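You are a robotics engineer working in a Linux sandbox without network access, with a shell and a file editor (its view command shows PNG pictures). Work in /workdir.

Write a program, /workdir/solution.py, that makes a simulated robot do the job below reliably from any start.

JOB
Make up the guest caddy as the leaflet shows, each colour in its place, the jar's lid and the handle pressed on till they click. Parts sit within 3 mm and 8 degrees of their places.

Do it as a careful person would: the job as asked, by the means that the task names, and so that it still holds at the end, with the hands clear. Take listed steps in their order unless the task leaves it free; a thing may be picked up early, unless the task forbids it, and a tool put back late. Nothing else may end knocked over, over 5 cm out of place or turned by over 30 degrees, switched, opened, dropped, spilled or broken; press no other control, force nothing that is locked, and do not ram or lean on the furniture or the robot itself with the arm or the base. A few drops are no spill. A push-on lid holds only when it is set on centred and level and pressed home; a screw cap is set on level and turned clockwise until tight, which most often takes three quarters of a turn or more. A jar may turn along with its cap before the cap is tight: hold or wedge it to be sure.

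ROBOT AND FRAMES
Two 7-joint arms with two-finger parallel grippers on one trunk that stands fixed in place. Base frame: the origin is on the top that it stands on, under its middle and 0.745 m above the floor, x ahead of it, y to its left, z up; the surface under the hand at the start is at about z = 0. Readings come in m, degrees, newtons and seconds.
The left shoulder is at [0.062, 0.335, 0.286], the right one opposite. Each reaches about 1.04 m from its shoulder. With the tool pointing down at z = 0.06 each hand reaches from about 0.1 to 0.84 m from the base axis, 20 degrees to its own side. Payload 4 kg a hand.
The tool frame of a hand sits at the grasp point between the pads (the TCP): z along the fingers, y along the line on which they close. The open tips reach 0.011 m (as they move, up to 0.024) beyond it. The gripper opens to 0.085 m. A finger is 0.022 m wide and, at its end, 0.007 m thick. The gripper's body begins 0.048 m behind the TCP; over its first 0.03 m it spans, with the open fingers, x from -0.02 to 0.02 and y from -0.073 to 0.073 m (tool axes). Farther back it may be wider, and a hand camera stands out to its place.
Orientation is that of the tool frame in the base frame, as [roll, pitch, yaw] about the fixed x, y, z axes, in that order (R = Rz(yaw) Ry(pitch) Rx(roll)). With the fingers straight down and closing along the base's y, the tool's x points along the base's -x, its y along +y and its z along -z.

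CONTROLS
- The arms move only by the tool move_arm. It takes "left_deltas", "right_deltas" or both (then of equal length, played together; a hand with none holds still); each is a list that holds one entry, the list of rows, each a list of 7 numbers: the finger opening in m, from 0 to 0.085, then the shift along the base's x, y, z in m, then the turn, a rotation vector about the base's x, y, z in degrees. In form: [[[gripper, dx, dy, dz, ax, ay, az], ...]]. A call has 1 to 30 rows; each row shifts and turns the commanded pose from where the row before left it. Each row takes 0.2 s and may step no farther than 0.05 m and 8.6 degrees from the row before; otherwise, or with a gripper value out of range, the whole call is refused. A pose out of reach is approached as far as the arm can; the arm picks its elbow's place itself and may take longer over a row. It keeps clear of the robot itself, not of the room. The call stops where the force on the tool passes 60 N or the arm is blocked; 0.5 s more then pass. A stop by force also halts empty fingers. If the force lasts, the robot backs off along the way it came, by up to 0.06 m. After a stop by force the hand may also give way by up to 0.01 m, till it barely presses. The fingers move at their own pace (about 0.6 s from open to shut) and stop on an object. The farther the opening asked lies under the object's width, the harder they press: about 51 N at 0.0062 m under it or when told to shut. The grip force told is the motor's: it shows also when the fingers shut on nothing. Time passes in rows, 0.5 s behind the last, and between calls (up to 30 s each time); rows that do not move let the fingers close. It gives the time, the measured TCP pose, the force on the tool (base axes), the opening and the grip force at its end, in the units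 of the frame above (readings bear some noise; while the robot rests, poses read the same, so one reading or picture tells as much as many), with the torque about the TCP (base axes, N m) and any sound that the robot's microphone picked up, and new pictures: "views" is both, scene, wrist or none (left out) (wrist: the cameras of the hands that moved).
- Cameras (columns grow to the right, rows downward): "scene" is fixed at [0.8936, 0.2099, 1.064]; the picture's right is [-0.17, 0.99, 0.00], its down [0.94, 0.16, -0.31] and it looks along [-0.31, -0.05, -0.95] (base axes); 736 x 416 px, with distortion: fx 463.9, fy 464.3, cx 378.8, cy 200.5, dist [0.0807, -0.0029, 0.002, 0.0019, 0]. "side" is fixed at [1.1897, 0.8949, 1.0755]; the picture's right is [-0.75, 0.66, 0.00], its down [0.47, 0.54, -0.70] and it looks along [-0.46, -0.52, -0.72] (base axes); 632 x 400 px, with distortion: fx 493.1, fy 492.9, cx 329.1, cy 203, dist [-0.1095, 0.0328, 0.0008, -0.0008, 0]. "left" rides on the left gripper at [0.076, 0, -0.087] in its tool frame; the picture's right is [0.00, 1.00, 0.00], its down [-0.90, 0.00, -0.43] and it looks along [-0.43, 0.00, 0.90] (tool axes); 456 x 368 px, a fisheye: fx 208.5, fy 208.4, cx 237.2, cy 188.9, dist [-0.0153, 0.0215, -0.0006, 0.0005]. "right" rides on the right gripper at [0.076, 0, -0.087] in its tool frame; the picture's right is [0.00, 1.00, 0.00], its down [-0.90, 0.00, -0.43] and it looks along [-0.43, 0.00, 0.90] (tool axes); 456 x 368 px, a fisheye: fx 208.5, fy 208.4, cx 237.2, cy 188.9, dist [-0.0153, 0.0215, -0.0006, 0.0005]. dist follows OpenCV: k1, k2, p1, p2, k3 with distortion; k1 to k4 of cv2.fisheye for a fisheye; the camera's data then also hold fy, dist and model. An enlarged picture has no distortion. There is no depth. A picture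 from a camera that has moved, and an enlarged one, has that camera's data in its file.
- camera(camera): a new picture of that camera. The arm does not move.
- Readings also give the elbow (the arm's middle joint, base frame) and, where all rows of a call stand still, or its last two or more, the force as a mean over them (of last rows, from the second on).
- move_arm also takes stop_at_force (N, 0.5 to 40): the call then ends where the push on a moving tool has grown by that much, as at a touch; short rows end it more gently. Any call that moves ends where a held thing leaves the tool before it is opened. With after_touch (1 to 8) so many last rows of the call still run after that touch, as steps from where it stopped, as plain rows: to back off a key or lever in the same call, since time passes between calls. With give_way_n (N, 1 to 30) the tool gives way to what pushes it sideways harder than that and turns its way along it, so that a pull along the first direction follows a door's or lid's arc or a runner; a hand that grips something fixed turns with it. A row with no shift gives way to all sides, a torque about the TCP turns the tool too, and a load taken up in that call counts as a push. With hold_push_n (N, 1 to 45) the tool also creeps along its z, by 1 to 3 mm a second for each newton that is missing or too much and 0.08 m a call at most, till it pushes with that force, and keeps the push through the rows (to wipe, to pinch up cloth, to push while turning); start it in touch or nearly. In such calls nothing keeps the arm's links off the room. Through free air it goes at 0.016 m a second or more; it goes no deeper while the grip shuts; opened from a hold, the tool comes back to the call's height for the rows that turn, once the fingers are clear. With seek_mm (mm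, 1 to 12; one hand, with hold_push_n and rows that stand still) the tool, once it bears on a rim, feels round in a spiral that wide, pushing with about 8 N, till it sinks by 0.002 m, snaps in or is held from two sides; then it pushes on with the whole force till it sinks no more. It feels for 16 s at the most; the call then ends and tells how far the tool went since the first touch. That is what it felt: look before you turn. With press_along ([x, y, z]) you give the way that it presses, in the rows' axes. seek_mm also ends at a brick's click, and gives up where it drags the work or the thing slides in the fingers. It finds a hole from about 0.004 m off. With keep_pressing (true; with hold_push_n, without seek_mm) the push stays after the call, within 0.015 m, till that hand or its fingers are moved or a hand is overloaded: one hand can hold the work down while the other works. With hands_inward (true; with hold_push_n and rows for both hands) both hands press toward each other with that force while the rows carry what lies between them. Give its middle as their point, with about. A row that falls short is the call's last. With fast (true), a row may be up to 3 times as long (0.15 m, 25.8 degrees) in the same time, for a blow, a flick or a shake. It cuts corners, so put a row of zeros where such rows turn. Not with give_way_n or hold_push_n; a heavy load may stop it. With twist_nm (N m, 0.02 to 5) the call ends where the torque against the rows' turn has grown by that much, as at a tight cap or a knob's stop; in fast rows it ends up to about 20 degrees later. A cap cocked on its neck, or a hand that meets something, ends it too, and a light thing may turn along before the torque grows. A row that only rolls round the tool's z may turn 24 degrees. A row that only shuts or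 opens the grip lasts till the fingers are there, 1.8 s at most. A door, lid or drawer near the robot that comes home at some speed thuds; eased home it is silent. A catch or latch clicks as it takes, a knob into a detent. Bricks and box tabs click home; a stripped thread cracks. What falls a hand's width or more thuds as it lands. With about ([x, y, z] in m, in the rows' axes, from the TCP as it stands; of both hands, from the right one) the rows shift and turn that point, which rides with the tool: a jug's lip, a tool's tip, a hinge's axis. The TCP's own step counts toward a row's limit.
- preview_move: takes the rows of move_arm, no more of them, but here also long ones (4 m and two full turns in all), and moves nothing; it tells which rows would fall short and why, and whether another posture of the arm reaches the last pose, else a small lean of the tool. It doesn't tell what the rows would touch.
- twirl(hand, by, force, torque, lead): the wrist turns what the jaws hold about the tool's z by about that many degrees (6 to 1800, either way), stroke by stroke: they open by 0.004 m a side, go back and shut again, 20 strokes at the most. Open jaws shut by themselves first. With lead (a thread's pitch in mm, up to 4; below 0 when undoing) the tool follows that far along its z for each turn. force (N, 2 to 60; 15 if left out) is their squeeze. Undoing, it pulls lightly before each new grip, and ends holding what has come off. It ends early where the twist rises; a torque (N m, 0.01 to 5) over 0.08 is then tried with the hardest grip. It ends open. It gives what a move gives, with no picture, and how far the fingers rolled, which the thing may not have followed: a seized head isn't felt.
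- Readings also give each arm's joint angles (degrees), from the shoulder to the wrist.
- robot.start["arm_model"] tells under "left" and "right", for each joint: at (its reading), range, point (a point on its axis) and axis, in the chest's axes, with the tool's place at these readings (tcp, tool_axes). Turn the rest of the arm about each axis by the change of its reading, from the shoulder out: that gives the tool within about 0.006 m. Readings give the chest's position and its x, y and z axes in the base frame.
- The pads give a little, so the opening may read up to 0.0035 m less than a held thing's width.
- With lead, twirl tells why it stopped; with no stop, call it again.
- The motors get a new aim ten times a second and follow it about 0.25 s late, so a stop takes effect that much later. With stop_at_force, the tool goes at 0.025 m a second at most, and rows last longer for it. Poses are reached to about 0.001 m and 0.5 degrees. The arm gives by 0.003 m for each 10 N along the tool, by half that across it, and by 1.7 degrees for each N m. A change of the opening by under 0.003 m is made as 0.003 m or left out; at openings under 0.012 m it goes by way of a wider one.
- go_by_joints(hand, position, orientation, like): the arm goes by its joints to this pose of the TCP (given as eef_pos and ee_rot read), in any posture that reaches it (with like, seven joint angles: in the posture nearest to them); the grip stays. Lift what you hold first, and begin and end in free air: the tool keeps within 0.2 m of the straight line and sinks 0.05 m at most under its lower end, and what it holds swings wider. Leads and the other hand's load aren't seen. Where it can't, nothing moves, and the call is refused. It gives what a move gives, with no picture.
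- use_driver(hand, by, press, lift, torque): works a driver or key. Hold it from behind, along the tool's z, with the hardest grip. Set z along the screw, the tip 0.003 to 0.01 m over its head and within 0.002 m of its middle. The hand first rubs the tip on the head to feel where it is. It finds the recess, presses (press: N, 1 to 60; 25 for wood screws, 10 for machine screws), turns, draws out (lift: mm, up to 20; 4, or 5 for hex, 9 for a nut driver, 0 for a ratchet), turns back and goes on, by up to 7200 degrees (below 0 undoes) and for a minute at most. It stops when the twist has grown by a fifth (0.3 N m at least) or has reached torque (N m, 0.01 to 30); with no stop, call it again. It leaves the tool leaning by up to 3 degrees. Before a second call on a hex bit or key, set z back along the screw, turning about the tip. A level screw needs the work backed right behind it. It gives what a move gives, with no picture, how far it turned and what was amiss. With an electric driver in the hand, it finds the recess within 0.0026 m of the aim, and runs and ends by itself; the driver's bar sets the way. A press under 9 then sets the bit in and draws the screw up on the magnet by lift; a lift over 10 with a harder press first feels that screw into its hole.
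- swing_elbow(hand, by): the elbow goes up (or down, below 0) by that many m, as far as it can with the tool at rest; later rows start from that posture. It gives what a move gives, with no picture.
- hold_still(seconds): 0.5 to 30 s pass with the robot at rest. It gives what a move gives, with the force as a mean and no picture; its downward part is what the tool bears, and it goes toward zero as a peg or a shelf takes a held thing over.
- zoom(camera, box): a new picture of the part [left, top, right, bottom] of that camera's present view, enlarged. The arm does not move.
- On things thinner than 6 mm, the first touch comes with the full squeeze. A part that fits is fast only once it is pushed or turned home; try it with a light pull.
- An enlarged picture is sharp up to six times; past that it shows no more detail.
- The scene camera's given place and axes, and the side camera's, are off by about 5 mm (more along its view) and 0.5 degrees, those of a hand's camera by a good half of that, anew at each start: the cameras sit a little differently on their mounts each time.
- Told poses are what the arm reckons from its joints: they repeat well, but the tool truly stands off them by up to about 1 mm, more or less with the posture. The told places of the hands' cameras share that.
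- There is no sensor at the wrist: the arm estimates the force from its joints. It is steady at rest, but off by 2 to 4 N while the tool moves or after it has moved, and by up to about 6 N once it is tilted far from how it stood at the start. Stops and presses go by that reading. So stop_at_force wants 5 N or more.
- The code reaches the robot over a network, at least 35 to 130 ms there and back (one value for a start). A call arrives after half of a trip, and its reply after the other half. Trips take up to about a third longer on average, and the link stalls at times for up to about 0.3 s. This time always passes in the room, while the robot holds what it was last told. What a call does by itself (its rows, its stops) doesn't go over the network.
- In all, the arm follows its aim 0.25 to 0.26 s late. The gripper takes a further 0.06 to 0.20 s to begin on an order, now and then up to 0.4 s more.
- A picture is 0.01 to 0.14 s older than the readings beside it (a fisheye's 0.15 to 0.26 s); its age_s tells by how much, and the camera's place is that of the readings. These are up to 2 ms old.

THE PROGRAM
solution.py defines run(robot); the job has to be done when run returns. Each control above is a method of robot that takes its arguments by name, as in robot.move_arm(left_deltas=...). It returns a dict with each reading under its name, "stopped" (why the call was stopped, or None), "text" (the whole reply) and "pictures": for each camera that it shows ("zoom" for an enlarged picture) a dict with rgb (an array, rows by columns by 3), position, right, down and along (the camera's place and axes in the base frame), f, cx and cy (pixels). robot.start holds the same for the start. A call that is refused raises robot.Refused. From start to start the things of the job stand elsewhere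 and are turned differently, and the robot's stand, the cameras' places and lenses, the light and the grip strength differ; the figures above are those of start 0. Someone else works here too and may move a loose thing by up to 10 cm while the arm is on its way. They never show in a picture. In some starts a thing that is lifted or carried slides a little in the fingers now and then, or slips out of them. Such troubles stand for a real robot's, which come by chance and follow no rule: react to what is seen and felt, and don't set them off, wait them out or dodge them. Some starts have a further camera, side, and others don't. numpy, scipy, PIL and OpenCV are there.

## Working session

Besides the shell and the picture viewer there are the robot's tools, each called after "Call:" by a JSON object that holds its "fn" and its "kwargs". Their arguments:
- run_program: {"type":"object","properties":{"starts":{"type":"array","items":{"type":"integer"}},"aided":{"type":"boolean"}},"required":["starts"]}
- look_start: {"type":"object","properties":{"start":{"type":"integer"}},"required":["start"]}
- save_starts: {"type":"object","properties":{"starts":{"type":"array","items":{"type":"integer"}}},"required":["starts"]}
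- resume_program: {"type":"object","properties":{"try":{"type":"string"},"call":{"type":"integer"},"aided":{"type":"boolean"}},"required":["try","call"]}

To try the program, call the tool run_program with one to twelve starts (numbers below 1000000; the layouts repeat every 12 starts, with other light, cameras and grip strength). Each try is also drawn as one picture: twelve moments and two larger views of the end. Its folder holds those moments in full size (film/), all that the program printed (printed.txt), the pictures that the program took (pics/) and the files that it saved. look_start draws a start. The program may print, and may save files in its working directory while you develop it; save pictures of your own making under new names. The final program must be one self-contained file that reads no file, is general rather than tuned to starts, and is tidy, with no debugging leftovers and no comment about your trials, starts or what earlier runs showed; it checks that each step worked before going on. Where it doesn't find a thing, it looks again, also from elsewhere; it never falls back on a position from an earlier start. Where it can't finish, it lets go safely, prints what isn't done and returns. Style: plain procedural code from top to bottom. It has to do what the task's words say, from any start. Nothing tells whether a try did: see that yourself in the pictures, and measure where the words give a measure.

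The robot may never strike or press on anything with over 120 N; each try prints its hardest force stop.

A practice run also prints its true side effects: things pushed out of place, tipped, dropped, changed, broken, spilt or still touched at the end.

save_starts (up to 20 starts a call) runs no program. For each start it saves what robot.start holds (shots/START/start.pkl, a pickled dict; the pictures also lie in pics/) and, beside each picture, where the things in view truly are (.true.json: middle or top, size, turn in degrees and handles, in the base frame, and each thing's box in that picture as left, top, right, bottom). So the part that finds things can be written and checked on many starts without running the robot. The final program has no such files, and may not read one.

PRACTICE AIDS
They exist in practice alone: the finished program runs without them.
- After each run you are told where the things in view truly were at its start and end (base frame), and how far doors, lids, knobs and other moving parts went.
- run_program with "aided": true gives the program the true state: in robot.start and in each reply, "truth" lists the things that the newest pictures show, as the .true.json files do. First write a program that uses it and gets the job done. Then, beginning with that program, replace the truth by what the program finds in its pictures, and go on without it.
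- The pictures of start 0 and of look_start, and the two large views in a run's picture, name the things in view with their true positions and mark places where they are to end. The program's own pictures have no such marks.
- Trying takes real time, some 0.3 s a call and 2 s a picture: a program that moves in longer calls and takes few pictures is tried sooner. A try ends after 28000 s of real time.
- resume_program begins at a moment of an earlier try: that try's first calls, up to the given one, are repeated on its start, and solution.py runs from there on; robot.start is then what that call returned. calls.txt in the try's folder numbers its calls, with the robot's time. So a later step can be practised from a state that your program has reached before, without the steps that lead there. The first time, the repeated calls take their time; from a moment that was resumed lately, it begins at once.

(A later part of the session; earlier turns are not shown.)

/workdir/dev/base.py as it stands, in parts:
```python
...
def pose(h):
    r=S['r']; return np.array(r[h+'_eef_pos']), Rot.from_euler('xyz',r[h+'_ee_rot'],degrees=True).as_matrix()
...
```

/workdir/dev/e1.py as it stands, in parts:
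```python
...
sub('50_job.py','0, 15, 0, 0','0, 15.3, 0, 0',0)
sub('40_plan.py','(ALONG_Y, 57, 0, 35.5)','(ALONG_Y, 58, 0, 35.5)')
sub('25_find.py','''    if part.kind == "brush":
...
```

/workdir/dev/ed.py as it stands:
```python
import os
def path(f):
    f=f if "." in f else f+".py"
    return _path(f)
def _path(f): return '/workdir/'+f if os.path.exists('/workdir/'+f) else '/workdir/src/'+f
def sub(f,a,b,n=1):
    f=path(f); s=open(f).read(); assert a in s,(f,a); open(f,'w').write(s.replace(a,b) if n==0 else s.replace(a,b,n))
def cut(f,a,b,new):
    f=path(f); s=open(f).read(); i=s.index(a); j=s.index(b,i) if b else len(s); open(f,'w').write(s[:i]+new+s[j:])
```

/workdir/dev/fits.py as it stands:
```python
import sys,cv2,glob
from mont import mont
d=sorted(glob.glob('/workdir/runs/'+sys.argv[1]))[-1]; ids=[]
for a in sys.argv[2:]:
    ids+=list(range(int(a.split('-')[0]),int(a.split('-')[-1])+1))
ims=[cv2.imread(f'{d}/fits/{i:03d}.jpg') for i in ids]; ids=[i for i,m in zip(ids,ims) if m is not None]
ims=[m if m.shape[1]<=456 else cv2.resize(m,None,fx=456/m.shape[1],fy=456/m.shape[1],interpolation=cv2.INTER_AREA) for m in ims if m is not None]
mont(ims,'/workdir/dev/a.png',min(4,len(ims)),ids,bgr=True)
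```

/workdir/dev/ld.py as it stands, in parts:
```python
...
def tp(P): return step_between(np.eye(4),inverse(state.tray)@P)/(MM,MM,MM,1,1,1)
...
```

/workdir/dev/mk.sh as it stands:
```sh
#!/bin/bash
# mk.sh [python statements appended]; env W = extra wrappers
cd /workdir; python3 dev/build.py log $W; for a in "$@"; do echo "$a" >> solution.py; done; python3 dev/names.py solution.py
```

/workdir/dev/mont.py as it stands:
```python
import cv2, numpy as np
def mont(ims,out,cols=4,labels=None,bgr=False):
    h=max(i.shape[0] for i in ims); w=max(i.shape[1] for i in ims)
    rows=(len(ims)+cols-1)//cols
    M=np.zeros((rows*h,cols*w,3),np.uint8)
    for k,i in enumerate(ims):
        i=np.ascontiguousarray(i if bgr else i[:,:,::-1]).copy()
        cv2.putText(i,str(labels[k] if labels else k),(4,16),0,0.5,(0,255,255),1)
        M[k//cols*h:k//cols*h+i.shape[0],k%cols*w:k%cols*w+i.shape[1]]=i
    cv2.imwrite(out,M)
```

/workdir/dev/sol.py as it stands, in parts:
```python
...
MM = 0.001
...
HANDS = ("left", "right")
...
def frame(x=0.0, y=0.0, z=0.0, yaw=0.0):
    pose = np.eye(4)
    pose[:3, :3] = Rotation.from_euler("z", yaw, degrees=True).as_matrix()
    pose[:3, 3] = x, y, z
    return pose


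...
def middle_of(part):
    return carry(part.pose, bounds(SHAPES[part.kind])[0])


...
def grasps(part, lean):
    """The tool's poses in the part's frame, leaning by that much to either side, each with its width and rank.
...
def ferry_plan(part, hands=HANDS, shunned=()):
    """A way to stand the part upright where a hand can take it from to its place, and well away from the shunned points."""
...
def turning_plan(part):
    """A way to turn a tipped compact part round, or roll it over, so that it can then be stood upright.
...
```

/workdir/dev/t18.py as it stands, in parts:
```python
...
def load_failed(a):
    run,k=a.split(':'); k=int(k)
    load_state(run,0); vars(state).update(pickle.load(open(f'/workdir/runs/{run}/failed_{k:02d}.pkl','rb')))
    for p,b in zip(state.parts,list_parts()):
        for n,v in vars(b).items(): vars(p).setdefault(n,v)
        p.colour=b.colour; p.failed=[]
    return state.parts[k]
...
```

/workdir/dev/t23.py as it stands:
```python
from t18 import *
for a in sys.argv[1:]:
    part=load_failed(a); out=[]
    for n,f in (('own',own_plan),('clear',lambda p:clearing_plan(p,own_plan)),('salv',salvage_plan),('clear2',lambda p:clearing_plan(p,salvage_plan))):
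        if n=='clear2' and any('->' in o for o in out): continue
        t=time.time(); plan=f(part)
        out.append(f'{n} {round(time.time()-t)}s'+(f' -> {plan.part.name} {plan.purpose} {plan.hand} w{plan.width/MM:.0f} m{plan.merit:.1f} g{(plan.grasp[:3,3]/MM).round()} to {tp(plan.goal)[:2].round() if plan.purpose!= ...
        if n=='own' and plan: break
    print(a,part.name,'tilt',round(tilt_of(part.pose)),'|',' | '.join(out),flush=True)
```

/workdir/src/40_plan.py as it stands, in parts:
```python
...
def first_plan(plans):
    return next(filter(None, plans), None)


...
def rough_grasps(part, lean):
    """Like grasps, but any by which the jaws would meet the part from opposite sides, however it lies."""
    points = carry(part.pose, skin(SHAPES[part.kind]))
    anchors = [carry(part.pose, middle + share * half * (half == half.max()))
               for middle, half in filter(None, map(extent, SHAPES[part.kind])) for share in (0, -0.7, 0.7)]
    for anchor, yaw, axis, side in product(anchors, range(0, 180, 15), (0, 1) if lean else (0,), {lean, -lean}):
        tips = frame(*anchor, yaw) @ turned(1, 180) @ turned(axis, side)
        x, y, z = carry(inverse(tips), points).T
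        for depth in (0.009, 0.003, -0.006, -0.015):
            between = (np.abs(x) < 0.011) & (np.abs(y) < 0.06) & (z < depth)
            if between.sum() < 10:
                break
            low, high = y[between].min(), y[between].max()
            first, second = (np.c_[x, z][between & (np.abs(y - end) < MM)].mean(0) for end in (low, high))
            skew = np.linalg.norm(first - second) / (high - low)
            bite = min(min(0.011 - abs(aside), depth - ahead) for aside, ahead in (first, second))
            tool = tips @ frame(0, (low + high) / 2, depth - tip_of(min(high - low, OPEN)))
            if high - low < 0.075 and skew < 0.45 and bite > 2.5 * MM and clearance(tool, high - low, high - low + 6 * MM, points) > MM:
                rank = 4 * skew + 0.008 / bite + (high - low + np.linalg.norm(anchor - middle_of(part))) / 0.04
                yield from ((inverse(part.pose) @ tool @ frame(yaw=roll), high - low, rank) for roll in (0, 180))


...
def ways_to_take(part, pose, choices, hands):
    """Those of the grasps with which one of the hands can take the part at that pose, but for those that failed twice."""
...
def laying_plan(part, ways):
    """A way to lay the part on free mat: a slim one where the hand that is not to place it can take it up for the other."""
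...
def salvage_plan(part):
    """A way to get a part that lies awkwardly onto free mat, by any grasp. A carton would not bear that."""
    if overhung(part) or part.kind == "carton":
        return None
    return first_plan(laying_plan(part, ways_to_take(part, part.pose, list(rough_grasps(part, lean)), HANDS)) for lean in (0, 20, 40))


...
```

View /workdir/dev/a.png

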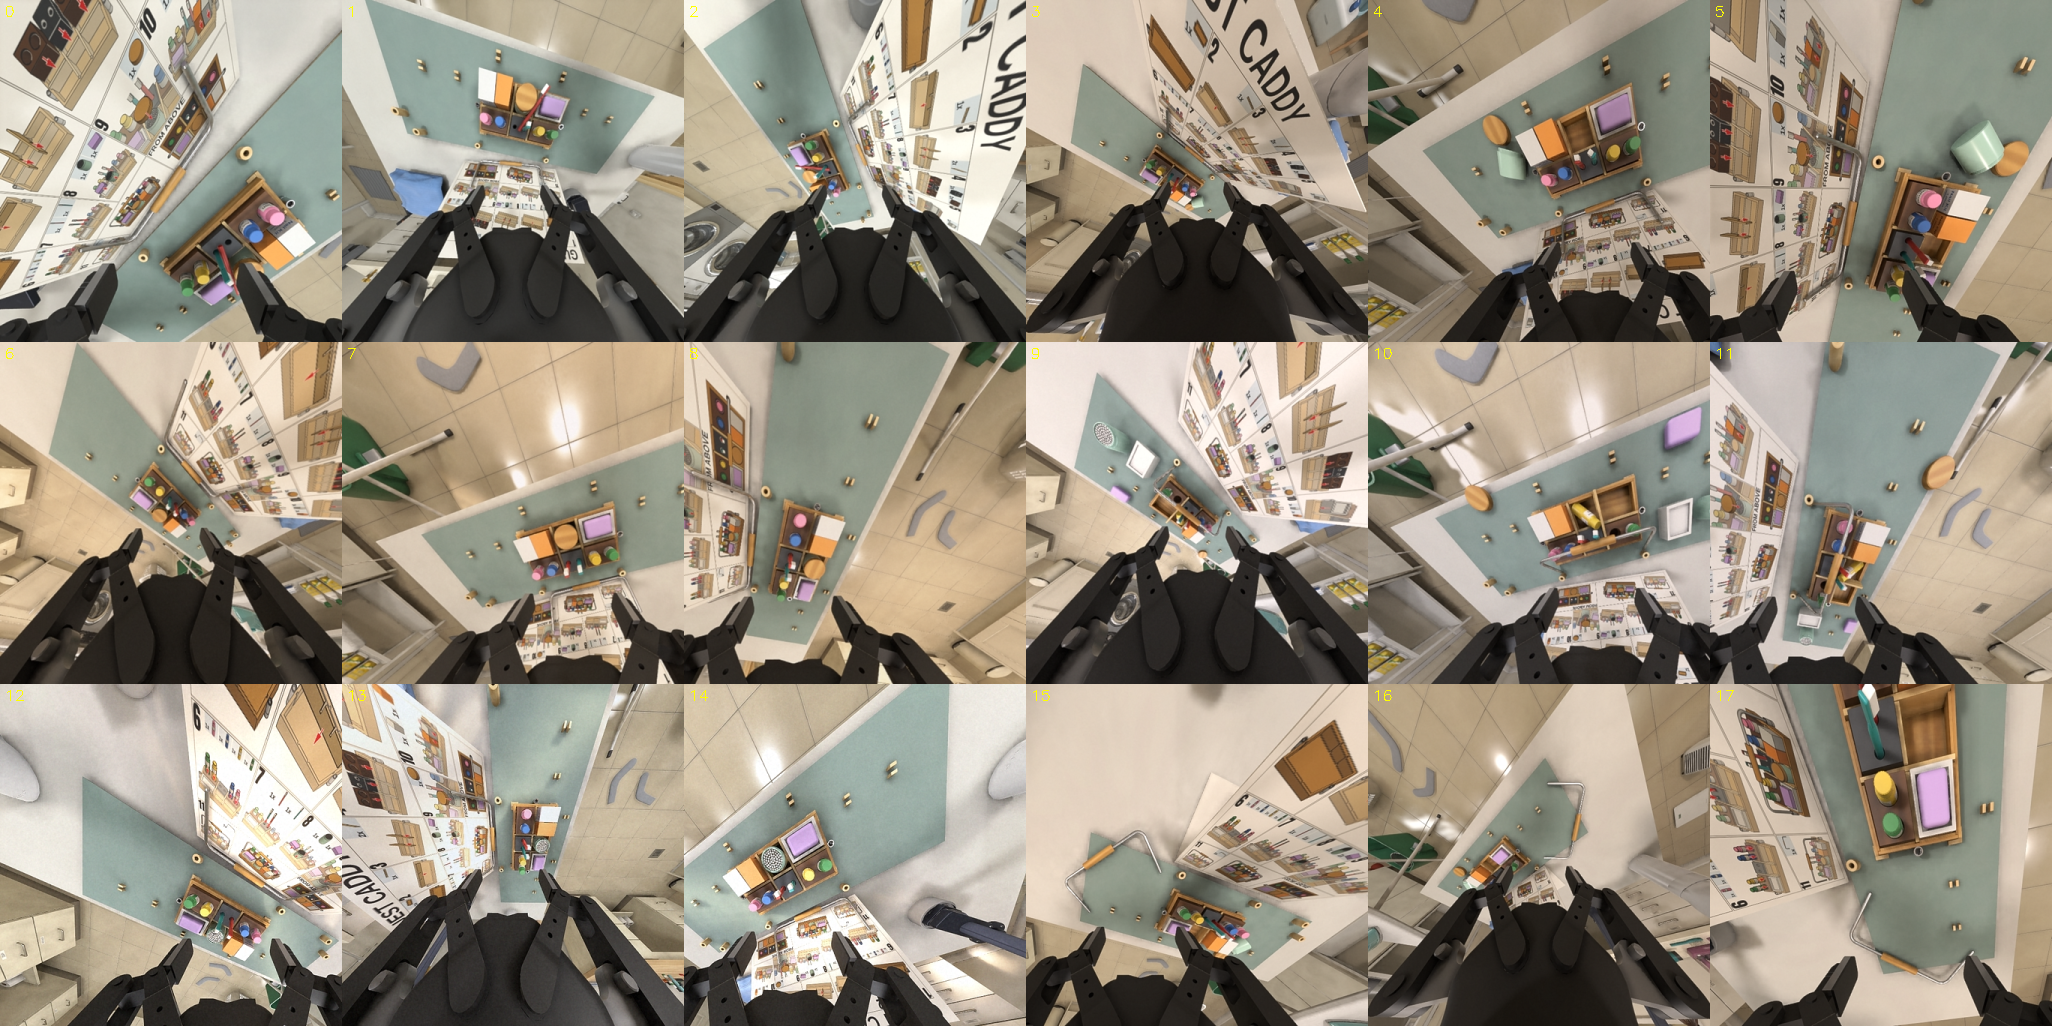

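```bash
cd /workdir; cd dev; timeout 300 python3 t23.py 034_start1021:11 029_start1017:1 034_start1024:12; cat t_plan.py | head -20; timeout 250 python3 t_plan.py 028_start32 028_start29 028_start30 | tail -8 | cut -c1-250; cd ..; W=stress dev/mk.sh "RATE=0; RATES={'brush':.9,'short divider':.5,'long divider':.4,'dish':.8,'bottle':.2}"
```

```text
034_start1021:11 teal toothbrush tilt 66 | own 1s | clear 4s | salv 2s -> teal toothbrush rest left w26 m8.3 g[ 23.   4. 123.] to [-106. -208.]
029_start1017:1 left short divider tilt 122 | own 0s | clear 0s | salv 0s | clear2 0s
034_start1024:12 red toothbrush tilt 90 | own 1s | clear 13s -> jar rest left w56 m15.8 g[ 0.  0. 52.] to [ -30. -220.] | salv 1s -> red toothbrush rest left w14 m11.1 g[  4.  21. 114.] to [  -7. -193.]
from ld import *
cv2.setNumThreads(1)
sol.note=lambda *a:None
for run in sys.argv[1:]:
    P=load_state(run,0); state.working=None; t0=time.time(); print(run,end=': ')
    if P['teal toothbrush'].pose is None: P['teal toothbrush'].pose=state.tray@frame(-.121,.346)
    for p in state.parts:
        if p.kind in STANDS and p.pose is not None: p.stand=frame(*p.pose[:2,3],MAT_Z,yaw_of(p.pose))
    worst=0
    for p in state.parts:
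        if p.pose is None: print('MISSING',p.name); continue
        for k in range(4):
            t1=time.time(); a=own_plan(p) or clearing_plan(p); worst=max(worst,time.time()-t1)
            if not a: print('NONE',p.name,end=' '); break
            state.working=a.hand; a.part.pose=a.goal
            if a.purpose=='place': print(p.name[:3]+p.name[-2:],f'{a.hand[0]}{a.width*1e3:.0f}r{a.rank}l{np.degrees(np.arccos(min(1,-a.grasp[2,2]))):.0f}:{a.merit:.0f}',end=' '); break
            print(f'[{a.part.name if a.part is not p else ""} {a.hand[0]} lean{np.degrees(np.arccos(min(1,-a.grasp[2,2]))):.0f} {a.merit:.0f}]',end='')
        p.pose=goal_of(p); p.done=True
    print('t',round(time.time()-t0),'worst',round(worst),flush=True)
028_start32: loner l6r0.0l0:15 lefer l6r1.0l0:13 riger l6r1.0l0:14 lefck l58r0.0l0:15 rigck l58r0.0l0:15 toock l58r0.0l0:15 soash l82r0.0l0:13 grele r27r0.0l0:14 yelle l27r0.0l0:15 blule l27r0.0l0:15 [ r lean0 15]pinle l27r0.0l0:15 teash l9r0.0l0:16 
028_start29: loner r6r0.0l0:15 lefer r6r0.0l0:15 riger l6r0.0l0:14 lefck l58r0.0l0:15 rigck l58r2.0l0:13 toock l58r2.0l0:14 soash l82r0.0l0:13 grele l22r2.0l0:13 yelle l22r2.0l0:13 [ l lean15 16]blule l27r0.0l0:16 [ l lean15 15]pinle l27r0.0l0:15 tea
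028_start30: loner r6r0.0l0:15 lefer r6r1.0l0:14 riger l6r1.0l0:13 lefck l58r0.0l0:15 rigck l58r0.0l0:15 [ r lean15 10]toock l58r0.0l0:14 [ l lean0 14]soash l82r0.0l0:13 [ l lean15 16]grele l27r0.0l0:16 yelle l27r0.0l0:14 blule l27r0.0l0:15 pinle l27
```

```bash
cd /workdir/dev; python3 - <<'E'
from ed import *
sub('40_plan.py','skew < 0.45 and bite > 2.5 * MM','skew < 0.7 and bite > 1.5 * MM')
sub('40_plan.py','rank = 4 * skew + 0.008 / bite + (high - low + np.linalg.norm(anchor - middle_of(part))) / 0.04','rank = 8 * skew + 0.012 / bite + lean / 30 + (high - low + np.linalg.norm(anchor - middle_of(part))) / 0.04')
sub('40_plan.py','''    return first_plan(laying_plan(part, ways_to_take(part, part.pose, list(rough_grasps(part, lean)), HANDS)) for lean in (0, 20, 40))''','''    choices = [choice for lean in (0, 20, 40) for choice in rough_grasps(part, lean)]
    return laying_plan(part, ways_to_take(part, part.pose, choices, HANDS))''')
E
cd ..; dev/mk.sh; cd dev; timeout 300 python3 t23.py 034_start1021:11 029_start1017:1 034_start1024:12 034_start1019:18 034_start1020:8; cd ..;  W=stress dev/mk.sh "RATE=0; RATES={'brush':.9,'short divider':.5,'long divider':.4,'dish':.8,'bottle':.2}"
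```

```text
034_start1021:11 teal toothbrush tilt 66 | own 1s | clear 3s | salv 4s -> teal toothbrush rest left w9 m9.7 g[ 28.   0. 111.] to [  -5. -195.]
029_start1017:1 left short divider tilt 122 | own 0s | clear 0s | salv 1s -> left short divider rest left w15 m4.9 g[-20.  13.  -5.] to [  -5. -295.]
034_start1024:12 red toothbrush tilt 90 | own 1s | clear 11s -> jar rest left w56 m15.8 g[ 0.  0. 52.] to [ -30. -220.] | salv 1s -> red toothbrush rest left w14 m9.5 g[  4.  21. 114.] to [  -7. -193.]
034_start1019:18 handle tilt 165 | own 0s | clear 0s | salv 6s -> handle rest left w8 m8.8 g[  -7. -140.  -14.] to [  11. -263.]
034_start1020:8 yellow bottle tilt 57 | own 1s -> yellow bottle rest left w22 m13.2 g[ -0. -12.  95.] to [ -10. -320.]
```

Call:
{"fn": "run_program", "kwargs": {"starts": [1026,1027,1028,1029,1030,1031], "aided": true}}

```text
start 1026: the program ran to its end; ended at 1585 s after 775 calls; force stops 0; side effects: none; picture: runs/035_start1026/film.png
truly, at the start (base frame, m): long divider middle [0.55, -0.041, 0.029], turned 45.0 degrees; short divider middle [0.325, -0.177, 0.029], turned 45.0 degrees; short divider middle [0.686, 0.184, 0.029], turned 45.0 degrees; bottle block middle [0.242, -0.023, 0.034], turned 45.0 degrees; bottle block middle [0.532, 0.267, 0.034], turned 45.0 degrees; toothbrush block middle [0.171, -0.093, 0.034], turned 45.0 degrees; soap dish middle [0.295, -0.09, 0.034], turned 45.0 degrees; lavender soap middle [0.378, -0.209, 0.023], turned 45.0 degrees; travel shampoo bottle middle [0.161, -0.168, 0.054], turned 1.0 degrees; travel conditioner bottle middle [0.73, 0.327, 0.054], turned -147.0 degrees; travel body wash bottle middle [0.318, -0.236, 0.054], turned 119.0 degrees; travel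 lotion bottle middle [0.231, -0.127, 0.054], turned 11.0 degrees; travel toothbrush middle [0.624, 0.372, 0.076], turned 45.0 degrees; travel toothbrush middle [0.693, 0.371, 0.076], turned 45.0 degrees; bath cap carton middle [0.593, 0.329, 0.047], turned 45.0 degrees; nail kit carton middle [0.694, 0.12, 0.047], turned -46.0 degrees
truly, at the end (base frame, m): long divider middle [0.463, 0.045, 0.035], turned 45.0 degrees; short divider middle [0.44, 0.021, 0.035], turned -45.0 degrees; short divider middle [0.686, 0.184, 0.029], turned 45.0 degrees; bottle block middle [0.242, -0.023, 0.034], turned 45.0 degrees; bottle block middle [0.532, 0.267, 0.034], turned 45.0 degrees; toothbrush block middle [0.171, -0.093, 0.034], turned 45.0 degrees; soap dish middle [0.295, -0.09, 0.034], turned 45.0 degrees; lavender soap middle [0.596, 0.195, 0.023], turned -45.0 degrees; travel shampoo bottle middle [0.16, -0.168, 0.054], turned 1.0 degrees; travel conditioner bottle middle [0.73, 0.327, 0.054], turned -147.0 degrees; travel body wash bottle middle [0.331, -0.251, 0.054], turned 124.0 degrees; travel lotion bottle middle [0.23, -0.127, 0.054], turned 11.0 degrees; travel toothbrush middle [0.624, 0.372, 0.076], turned 45.0 degrees; travel toothbrush middle [0.693, 0.371, 0.076], turned 45.0 degrees; bath cap carton middle [0.593, 0.329, 0.047], turned 45.0 degrees; nail kit carton middle [0.694, 0.12, 0.047], turned -46.0 degrees
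FAILED the left short divider does not go into its place
Stopped: the left short divider does not go into its place
Not done: left short divider, right short divider, left bottle block, right bottle block, toothbrush block, soap dish, green bottle, yellow bottle, blue bottle, pink bottle, teal toothbrush, red toothbrush, jar, soap, jar's lid, orange carton, white carton, handle

start 1027: the program ran to its end; ended at 1836 s after 1097 calls; force stops 0; side effects: none; picture: runs/035_start1027/film.png
truly, at the start (base frame, m): long divider middle [0.668, 0.21, 0.029], turned 90.0 degrees; short divider middle [0.605, -0.045, 0.029], turned 90.0 degrees; short divider middle [0.605, 0.465, 0.029], turned 90.0 degrees; bottle block middle [0.437, 0.005, 0.034], turned 90.0 degrees; bottle block middle [0.437, 0.415, 0.034], turned 90.0 degrees; toothbrush block middle [0.602, -0.171, 0.034], turned -110.0 degrees; soap dish middle [0.522, -0.005, 0.034], turned 90.0 degrees; lavender soap middle [0.66, -0.083, 0.023], turned 73.0 degrees; travel shampoo bottle middle [0.52, -0.185, 0.054], turned 163.0 degrees; travel conditioner bottle middle [0.555, 0.579, 0.054], turned 122.0 degrees; travel body wash bottle middle [0.479, -0.119, 0.054], turned 125.0 degrees; travel lotion bottle middle [0.525, -0.095, 0.054], turned 90.0 degrees; travel toothbrush middle [0.428, 0.554, 0.076], turned 90.0 degrees; travel toothbrush middle [0.478, 0.602, 0.076], turned 90.0 degrees; bath cap carton middle [0.516, 0.402, 0.047], turned 130.0 degrees; nail kit carton middle [0.671, 0.527, 0.047], turned -114.0 degrees
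truly, at the end (base frame, m): long divider middle [0.546, 0.21, 0.035], turned 90.0 degrees; short divider middle [0.546, 0.177, 0.035], turned -180.0 degrees; short divider middle [0.546, 0.243, 0.035], turned -180.0 degrees; bottle block middle [0.512, 0.132, 0.04], turned 90.0 degrees; bottle block middle [0.436, -0.01, 0.041], turned 90.0 degrees; toothbrush block middle [0.511, 0.21, 0.04], turned 90.0 degrees; soap dish middle [0.58, 0.132, 0.04], turned 90.0 degrees; lavender soap middle [0.579, 0.131, 0.067], turned 90.0 degrees; travel shampoo bottle middle [0.513, 0.111, 0.06], turned 168.0 degrees; travel conditioner bottle middle [0.512, 0.153, 0.06], turned 122.0 degrees; travel body wash bottle middle [0.479, -0.119, 0.054], turned 125.0 degrees; travel lotion bottle middle [0.525, -0.095, 0.054], turned 90.0 degrees; travel toothbrush middle [0.514, 0.196, 0.082], turned 92.0 degrees; travel toothbrush middle [0.514, 0.225, 0.082], turned 90.0 degrees; bath cap carton middle [0.579, 0.268, 0.053], turned 90.0 degrees; nail kit carton middle [0.579, 0.309, 0.053], turned -90.0 degrees
FAILED the right bottle block does not go into its place

start 1028: the program ran to its end; ended at 1934 s after 1164 calls; force stops 0; side effects: none; picture: runs/035_start1028/film.png
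truly, at the start (base frame, m): long divider middle [0.668, 0.21, 0.029], turned 90.0 degrees; short divider middle [0.605, -0.045, 0.029], turned 90.0 degrees; short divider middle [0.605, 0.465, 0.029], turned 90.0 degrees; bottle block middle [0.437, 0.005, 0.034], turned 90.0 degrees; bottle block middle [0.437, 0.415, 0.034], turned 90.0 degrees; toothbrush block middle [0.457, -0.091, 0.034], turned -88.0 degrees; soap dish middle [0.522, -0.005, 0.034], turned 90.0 degrees; lavender soap middle [0.528, -0.18, 0.023], turned 149.0 degrees; travel shampoo bottle middle [0.687, -0.146, 0.054], turned -48.0 degrees; travel conditioner bottle middle [0.566, 0.595, 0.054], turned -85.0 degrees; travel body wash bottle middle [0.408, -0.153, 0.054], turned 125.0 degrees; travel lotion bottle middle [0.652, -0.095, 0.054], turned 178.0 degrees; travel toothbrush middle [0.428, 0.554, 0.076], turned 90.0 degrees; travel toothbrush middle [0.478, 0.602, 0.076], turned 90.0 degrees; bath cap carton middle [0.437, 0.502, 0.047], turned 90.0 degrees; nail kit carton middle [0.56, 0.429, 0.047], turned -179.0 degrees
truly, at the end (base frame, m): long divider middle [0.544, 0.21, 0.035], turned 90.0 degrees; short divider middle [0.544, 0.177, 0.035], turned 180.0 degrees; short divider middle [0.544, 0.243, 0.035], turned -180.0 degrees; bottle block middle [0.512, 0.132, 0.04], turned 90.0 degrees; bottle block middle [0.511, 0.287, 0.04], turned 91.0 degrees; toothbrush block middle [0.509, 0.209, 0.04], turned -90.0 degrees; soap dish middle [0.579, 0.131, 0.04], turned -90.0 degrees; lavender soap middle [0.578, 0.131, 0.067], turned 90.0 degrees; travel shampoo bottle middle [0.512, 0.111, 0.06], turned 168.0 degrees; travel conditioner bottle middle [0.511, 0.153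, 0.06], turned -86.0 degrees; travel body wash bottle middle [0.511, 0.267, 0.06], turned 132.0 degrees; travel lotion bottle middle [0.51, 0.308, 0.06], turned 176.0 degrees; travel toothbrush middle [0.512, 0.194, 0.082], turned 90.0 degrees; travel toothbrush middle [0.513, 0.224, 0.082], turned 90.0 degrees; bath cap carton middle [0.578, 0.268, 0.053], turned 90.0 degrees; nail kit carton middle [0.577, 0.309, 0.053], turned -90.0 degrees

start 1029: the program ran to its end; ended at 1599 s after 993 calls; force stops 0; side effects: none; picture: runs/035_start1029/film.png
truly, at the start (base frame, m): long divider middle [0.668, 0.21, 0.029], turned 90.0 degrees; short divider middle [0.605, -0.045, 0.029], turned 90.0 degrees; short divider middle [0.605, 0.465, 0.029], turned 90.0 degrees; bottle block middle [0.437, 0.005, 0.034], turned 90.0 degrees; bottle block middle [0.437, 0.415, 0.034], turned 90.0 degrees; toothbrush block middle [0.46, -0.09, 0.034], turned -1.0 degrees; soap dish middle [0.522, -0.005, 0.034], turned 90.0 degrees; lavender soap middle [0.67, -0.085, 0.023], turned -88.0 degrees; travel shampoo bottle middle [0.513, -0.171, 0.054], turned 9.0 degrees; travel conditioner bottle middle [0.619, 0.601, 0.054], turned -84.0 degrees; travel body wash bottle middle [0.362, -0.166, 0.014], turned -88.0 degrees; travel lotion bottle middle [0.613, -0.147, 0.054], turned -30.0 degrees; travel toothbrush middle [0.428, 0.554, 0.076], turned 90.0 degrees; travel toothbrush middle [0.478, 0.602, 0.076], turned 90.0 degrees; bath cap carton middle [0.65, 0.538, 0.047], turned 171.0 degrees; nail kit carton middle [0.665, 0.388, 0.047], turned 92.0 degrees
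truly, at the end (base frame, m): long divider middle [0.546, 0.21, 0.035], turned 90.0 degrees; short divider middle [0.546, 0.177, 0.035], turned -180.0 degrees; short divider middle [0.546, 0.243, 0.035], turned 0.0 degrees; bottle block middle [0.512, 0.131, 0.04], turned 90.0 degrees; bottle block middle [0.512, 0.288, 0.04], turned 90.0 degrees; toothbrush block middle [0.511, 0.21, 0.04], turned -89.0 degrees; soap dish middle [0.579, 0.131, 0.04], turned 90.0 degrees; lavender soap middle [0.579, 0.132, 0.067], turned 90.0 degrees; travel shampoo bottle middle [0.512, 0.111, 0.06], turned 11.0 degrees; travel conditioner bottle middle [0.512, 0.151, 0.06], turned -94.0 degrees; travel body wash bottle middle [0.512, 0.267, 0.06], turned 94.0 degrees; travel lotion bottle middle [0.513, 0.308, 0.06], turned -30.0 degrees; travel toothbrush middle [0.515, 0.195, 0.082], turned 90.0 degrees; travel toothbrush middle [0.513, 0.224, 0.082], turned 90.0 degrees; bath cap carton middle [0.579, 0.267, 0.053], turned 90.0 degrees; nail kit carton middle [0.579, 0.309, 0.053], turned 90.0 degrees

start 1030: the program ran to its end; ended at 2913 s after 1653 calls; force stops 0; side effects: none; picture: runs/035_start1030/film.png
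truly, at the start (base frame, m): long divider middle [0.668, 0.21, 0.029], turned 90.0 degrees; short divider middle [0.605, -0.045, 0.029], turned 90.0 degrees; short divider middle [0.605, 0.465, 0.029], turned 90.0 degrees; bottle block middle [0.437, 0.005, 0.034], turned 90.0 degrees; bottle block middle [0.437, 0.415, 0.034], turned 90.0 degrees; toothbrush block middle [0.437, -0.095, 0.034], turned 90.0 degrees; soap dish middle [0.522, -0.005, 0.034], turned 90.0 degrees; lavender soap middle [0.687, -0.092, 0.023], turned 106.0 degrees; travel shampoo bottle middle [0.553, -0.162, 0.054], turned -78.0 degrees; travel conditioner bottle middle [0.681, 0.546, 0.054], turned -112.0 degrees; travel body wash bottle middle [0.437, -0.172, 0.054], turned 90.0 degrees; travel lotion bottle middle [0.525, -0.095, 0.054], turned 90.0 degrees; travel toothbrush middle [0.428, 0.554, 0.076], turned 90.0 degrees; travel toothbrush middle [0.478, 0.602, 0.076], turned 90.0 degrees; bath cap carton middle [0.437, 0.502, 0.047], turned 90.0 degrees; nail kit carton middle [0.522, 0.406, 0.047], turned 90.0 degrees
truly, at the end (base frame, m): long divider middle [0.546, 0.211, 0.035], turned 90.0 degrees; short divider middle [0.546, 0.178, 0.035], turned -180.0 degrees; short divider middle [0.546, 0.244, 0.035], turned 0.0 degrees; bottle block middle [0.511, 0.133, 0.04], turned 89.0 degrees; bottle block middle [0.512, 0.288, 0.04], turned 90.0 degrees; toothbrush block middle [0.511, 0.21, 0.04], turned 91.0 degrees; soap dish middle [0.58, 0.132, 0.04], turned -90.0 degrees; lavender soap middle [0.581, 0.132, 0.067], turned 90.0 degrees; travel shampoo bottle middle [0.511, 0.112, 0.06], turned -65.0 degrees; travel conditioner bottle middle [0.512, 0.153, 0.06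], turned -109.0 degrees; travel body wash bottle middle [0.513, 0.268, 0.06], turned 91.0 degrees; travel lotion bottle middle [0.512, 0.309, 0.06], turned 94.0 degrees; travel toothbrush middle [0.518, 0.023, 0.017], turned -52.0 degrees; travel toothbrush middle [0.514, 0.224, 0.082], turned 90.0 degrees; bath cap carton middle [0.579, 0.269, 0.053], turned 90.0 degrees; nail kit carton middle [0.58, 0.31, 0.053], turned 90.0 degrees
FAILED the teal toothbrush does not go into its place

start 1031: the program ran to its end; ended at 1476 s after 934 calls; force stops 0; side effects: none; picture: runs/035_start1031/film.png
truly, at the start (base frame, m): long divider middle [0.668, 0.21, 0.029], turned 90.0 degrees; short divider middle [0.605, -0.045, 0.029], turned 90.0 degrees; short divider middle [0.605, 0.465, 0.029], turned 90.0 degrees; bottle block middle [0.437, 0.005, 0.034], turned 90.0 degrees; bottle block middle [0.437, 0.415, 0.034], turned 90.0 degrees; toothbrush block middle [0.468, -0.095, 0.034], turned -133.0 degrees; soap dish middle [0.545, -0.011, 0.034], turned -4.0 degrees; lavender soap middle [0.657, -0.084, 0.023], turned 140.0 degrees; travel shampoo bottle middle [0.604, -0.174, 0.054], turned -52.0 degrees; travel conditioner bottle middle [0.557, 0.554, 0.054], turned -123.0 degrees; travel body wash bottle middle [0.416, -0.168, 0.054], turned 64.0 degrees; travel lotion bottle middle [0.511, -0.177, 0.054], turned -43.0 degrees; travel toothbrush middle [0.428, 0.554, 0.076], turned 90.0 degrees; travel toothbrush middle [0.478, 0.602, 0.076], turned 90.0 degrees; bath cap carton middle [0.437, 0.502, 0.047], turned 90.0 degrees; nail kit carton middle [0.522, 0.406, 0.047], turned 90.0 degrees
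truly, at the end (base frame, m): long divider middle [0.546, 0.21, 0.035], turned 90.0 degrees; short divider middle [0.546, 0.177, 0.035], turned 180.0 degrees; short divider middle [0.546, 0.243, 0.035], turned 0.0 degrees; bottle block middle [0.512, 0.131, 0.04], turned 90.0 degrees; bottle block middle [0.512, 0.288, 0.04], turned 91.0 degrees; toothbrush block middle [0.512, 0.211, 0.04], turned -91.0 degrees; soap dish middle [0.58, 0.132, 0.04], turned 90.0 degrees; lavender soap middle [0.58, 0.131, 0.067], turned 90.0 degrees; travel shampoo bottle middle [0.512, 0.111, 0.06], turned -56.0 degrees; travel conditioner bottle middle [0.513, 0.152, 0.06], turned -124.0 degrees; travel body wash bottle middle [0.513, 0.268, 0.06], turned 63.0 degrees; travel lotion bottle middle [0.512, 0.308, 0.06], turned -44.0 degrees; travel toothbrush middle [0.515, 0.195, 0.082], turned 90.0 degrees; travel toothbrush middle [0.515, 0.226, 0.082], turned 98.0 degrees; bath cap carton middle [0.58, 0.268, 0.053], turned 90.0 degrees; nail kit carton middle [0.58, 0.309, 0.053], turned 90.0 degrees
```

```bash
cd /workdir; sed -i 's/cut -c1-200//' dev/st.py; python3 dev/st.py 035 | cut -c1-520
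```

```text
== 035_start1026
   long divider: plr6 LOST@0,-1,62 F(0.99)t90/90e0 ofr34 over:rest pll6 ok
   left short divider: pll6 LOST@60,-255,41 F(0.98)t54/55e0 rer12 F(0.90)t57/124e1 rel10 F(0.93)t64/118e0 rel5 rel5 F(0.94)t114/116e1 rel18 F(0.96)t112/114e0 soap:rer62 rel18 F(0.98)t111/113e1 rer18 F(0.97)t91/90e1 ofl34 F(0.99)t92/90e1 ofl34 F(0.98)t92/90e1 ofr34 ofr34 over:rest pll6 FAILED
== 035_start1027
   right bottle block: rel58 pll58 LOST@43,-72,80 F(0.90)t91/88e0 rel44 rel44 rel44 rel44 rel44 rel44 rel44 rel44 rel44 rel44 rel44 rel44 FAILED
   soap dish: pll82 LOST@-24,-215,41 F(1.00)t1/0e1 pll82 LOST@-25,-215,40 F(0.99)t1/0e1 pll82 LOST@9,-135,80 F(0.97)t28/27e1 pll82 ok
== 035_start1028
   right short divider: pll6 LOST@62,255,40 F(1.00)t0/0e1 pll6 ok
   soap dish: pll82 LOST@34,-78,62 F(0.96)t19/20e1 rel58 pll82 ok
   green bottle: plr27 LOST@-20,-118,80 F(0.93)t90/90e0 rer27 plr27 ok
   blue bottle: pll27 LOST@-137,-361,40 F(0.99)t0/0e1 pll27 ok
   teal toothbrush: pll9 LOST@-68,128,120 F(0.89)t90/90e2 rel10 ofr10 over:place over:place over:place over:place ok
   red toothbrush: pll9 LOST@-69,392,41 F(0.98)t0/0e1 pll9 LOST@-68,391,40 F(0.98)t0/0e1 pll9 ok
== 035_start1029
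   long divider: pll6 LOST@123,0,41 F(1.00)t1/0e1 pll6 ok
   yellow bottle: pll27 LOST@-27,-35,100 F(0.89)t0/0e1 pll27 ok
   blue bottle: rer28 rer27 pll27 LOST@-14,-154,99 F(0.92)t1/0e0 pll27 ok
   teal toothbrush: pll9 LOST@-119,345,41 F(0.91)t1/0e1 pll9 LOST@-120,344,40 F(0.90)t1/0e1 pll9 ok
   red toothbrush: pll9 LOST@-68,369,61 F(0.87)t1/0e1 pll9 ok
== 035_start1030
   long divider: pll6 LOST@98,1,63 F(0.96)t0/0e1 pll6 ok
   left short divider: pll6 LOST@60,-255,41 F(1.00)t0/0e1 pll6 ok
   right short divider: pll6 pll6 LOST@2,33,75 F(1.00)t0/0e2 ok
   soap dish: pll82 LOST@14,-125,80 F(0.98)t31/32e1 pll82 LOST@-1,-166,61 F(0.96)t31/32e1 pll82 LOST@34,-78,63 F(0.96)t33/32e2 rel58 pll82 ok
   green bottle: plr27 LOST@-27,-148,80 F(0.95)t0/0e1 plr27 ok
   teal toothbrush: pll9 LOST@-90,224,100 F(0.91)t76/76e1 rel10 LOST@-5,-194,56 F(0.93)t90/90e2 ofr10 over:place over:place over:place over:place ofr10 LOST@-127,-69,232 F(0.88)t89/90e2 ofr10 over:place over:place over:place over:place ofr10 over:place over:place over:place over:place ofr10 LOST@8,-155,50 F(0.91)t90/90e2 ofr10 F(0.91)t90/90e2 ofr10 over:place over:place over:place over:place ofr10 over:place over:place over:place over:p
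   red toothbrush: pll9 LOST@-69,393,41 F(0.95)t0/0e1 pll9 ok
== 035_start1031
   long divider: pll6 LOST@49,0,63 F(0.87)t0/0e2 right bottle block:rel58 rel6 F(0.99)t0/0e2 pll6 ok
   right short divider: pll6 LOST@61,255,40 F(1.00)t0/0e1 pll6 ok
   soap dish: pll82 LOST@-2,-221,40 F(1.02)t1/0e2 pll82 ok
   teal toothbrush: pll9 LOST@-120,344,61 F(0.88)t2/0e2 pll9 LOST@-120,345,71 F(0.98)t0/0e2 pll9 ok
   red toothbrush: pll9 LOST@-32,16,134 F(0.86)t1/0e3 ok
```

```bash
cd /workdir; sed 's/  */ /g' runs/035_start1030/log.txt | grep -n "" | awk -F: '/plan teal toothbrush offer/{c++} c==1' | cut -c1-190 | head -50
```

```text
427:[766] plan teal toothbrush offer right 0.01 0.023 9.3752
428:[771] at left 0.5 [-11.4, 16.4, 40.1, 80.7, -10.3, 86.8, -79.2]
429:[773] at right 1.0916 [43.9, 47.3, 15.2, 78.8, -13.8, 55.5, 24.2]
430:[779] fit 149 grip brush 0.82 [ 0.08 2.79 -0.49 0.15 0.14 -0.14]
431:[779] fit 150 grip brush 0.84 [ 0.48 0.57 -0. 0. -0. 0. ]
432:[784] grip 9.9 24.1
433:[787] fit 151 measure_in_hand brush 0.58 [ 0.08 0.68 -0.13 0.03 0.2 -0.34]
434:[787] fit 152 measure_in_hand brush 0.78 [ 0.32 0.4 6.73 0.08 1.64 -0.63]
435:[790] at right 0.5303 [62.8, 24.8, 35.8, 81.8, -14.5, 78.0, -116.7]
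436:[794] fit 153 measure_in_hand brush 0.83 [-0.42 -0.07 -0.53 0.01 -0.02 0.16]
437:[794] fit 154 measure_in_hand brush 0.82 [ 0.11 0.09 -3.48 0.04 1.94 0.28]
438:[794] plan over ('place', np.float64(13.726875014421386), array([ 0. , -0. , 0.13]))
439:[798] at left 0.5738 [15.1, 13.9, -16.4, 68.0, 3.9, 98.8, 142.4]
440:[800] fit 155 grip brush 0.57 [ 0.88 3.94 0.38 1.21 0.31 -0.6 ]
441:[800] fit 156 grip brush 0.38 [-28.22 -2.05 -0.4 -0.46 -0.5 10.67]
442:[800] fit 157 grip brush 0.23 [ 1.11 0.7 -0.27 -0.22 0.13 -14.98]
443:[800] plan over ('place', np.float64(13.726875014421386), array([ 0. , -0. , 0.13]))
444:[801] at left 0.3262 [15.2, 13.6, -16.5, 68.4, 4.0, 98.4, 142.5]
445:[803] fit 158 grip brush 0.54 [ 1.05 4.09 0.39 1.34 0.29 -1.57]
446:[803] fit 159 grip brush 0.47 [-18.8 -0.18 -0.14 -0.26 -0.5 3.74]
447:[803] fit 160 grip brush 0.39 [ 1.09 0.47 -0.36 -0.34 0.11 3.65]
448:[803] plan over ('place', np.float64(13.726875014421386), array([ 0. , -0. , 0.13]))
449:[804] at left 0.3068 [15.2, 13.6, -16.5, 68.4, 4.0, 98.4, 142.4]
450:[806] fit 161 grip brush 0.53 [0.96 3.83 0.34 1.11 0.29 0.21]
451:[806] fit 162 grip brush 0.43 [-21.44 -0.36 -0.24 0.01 -0.49 0.03]
452:[806] fit 163 grip brush 0.42 [ 1.02 0.12 -0.39 -0.21 0.05 -9.13]
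453:[806] plan over ('place', np.float64(13.726875014421386), array([ 0. , -0. , 0.13]))
454:[807] at left 0.8932 [15.3, 13.6, -16.4, 68.2, 4.0, 98.6, 141.9]
455:[809] fit 164 grip brush 0.43 [0.85 0.43 0.78 0.13 0.14 0.52]
456:[809] fit 165 grip brush 0.37 [-28.84 -2.34 -0.48 -0.39 -0.79 1.03]
457:[809] fit 166 grip brush 0.33 [ 0.57 1.63 -0.13 -0.36 0.07 -15.01]
458:[813] at left 1.0 [-12.0, 15.9, 39.2, 80.8, -10.1, 86.8, -79.3]
459:[817] at right 0.6827 [37.8, 43.9, -0.2, 68.5, 0.3, 67.8, 0.3]
460:[822] fit 167 look_after brush 0.71 [ 0.1 -0.27 0.11 -0.03 0.04 -0.31]
461:[822] fit 168 look_after brush 0.84 [ 0.14 -0.02 -0. -0. 0. -0.17]
```

```bash
cd /workdir; sed 's/  */ /g' runs/035_start1027/log.txt | awk '/find_again right bottle block/{c++} c>=1' | grep -v " at " | cut -c1-170 | head -24
```

```text
[260] find_again right bottle block 0.9009 [ 133.46 -128.34 36.37 127.14 21.23 -125.47]
[260] TRUE right bottle block [ 111.77 -132.04 35.91] tilt 88 ('tilt', 91, 'miss', array([ 0.1, 0.1, -0.1]))
[260] plan right bottle block rest left 0.044 0.057 14.1569
[267] fit 40 recess_match ? 1.0 [ 0.15 0.05 -0.19 -0. 0. -0. ]
[268] fit 41 grip bottle block 1.0 [ 0.2 -0.07 -0.03 0.06 0.06 0.2 ]
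[276] grip 44.0 31.2
[280] fit 42 measure_in_hand bottle block 0.99 [-0.15 0.59 -0.15 0.1 -0.16 -0.12]
[282] ! move_arm ['stopped in row 7 (left hand): touch']
[282] put right bottle block short -0.2826 slide 0.0 off [ 0.72 0.47 -0.28 0.03 -0.14 0.13] [1.5, 0.6, 3.1]
[286] fit 43 look_after bottle block 1.0 [ 0.03 0.18 0.23 -0.11 0.12 -0.09]
[286] plan right bottle block rest left 0.044 0.057 15.7588
[293] fit 44 grip bottle block 1.0 [ 0.08 -0.18 0.17 -0.08 0.02 -0.05]
[296] grip 44.0 31.4
[300] fit 45 measure_in_hand bottle block 0.99 [-0.21 0.68 0.49 0.01 -0.22 -0.07]
[302] put right bottle block short -0.1156 slide 0.0 off [ 0.75 -0.07 -0.12 0.17 0.05 0.09] [0.9, 0.0, 1.9]
[306] fit 46 look_after bottle block 0.99 [ 0.05 -0.16 0.18 -0.23 -0.01 0.01]
[306] plan right bottle block rest left 0.044 0.057 15.7587
[313] fit 47 grip bottle block 1.0 [ 0.05 0. 0.21 -0.05 -0.01 0.03]
[316] grip 44.0 31.4
[320] fit 48 measure_in_hand bottle block 0.97 [ 0.45 0.41 0.34 -0.14 -0.2 -0.04]
[322] ! move_arm ['stopped in row 8 (left hand): touch']
[322] put right bottle block short 0.0275 slide 0.0 off [ 1.06 -0.56 0.03 0.09 -0.1 0.15] [0.8, -0.4, 0.0]
[326] fit 49 look_after bottle block 1.0 [-0.7 0.49 0.29 -0.24 0.02 -0.04]
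[326] plan right bottle block rest left 0.044 0.057 15.7582
```

```bash
cd /workdir/dev; python3 fits.py 035_start1030 149-158; python3 - <<'E'
from t18 import *
part=load_failed('035_start1027:4')
print(tp(part.pose@frame(z=.022)), part.pose[:3,:3].T, middle_of(part))
for lean in (0,15,30,45):
    w=ways_to_take(part,part.pose,list(grasps(part,lean)),HANDS); print(lean,[(x.hand,round(x.taking,1),x.width) for x in w][:6])
print(ferry_plan(part))
plan=turning_plan(part); print(tp(plan.goal@frame(z=.022)))
E
```

```text
[-110.03 -219.93   28.78 -127.28    0.15  127.14] [[ 0. -0. -1.]
 [-0. -1.  0.]
 [-1.  0. -0.]] [ 0.44 -0.01  0.04]
0 []
15 []
30 []
45 []
None
[-110.1  -220.     28.75 -127.28    0.    127.28]
```

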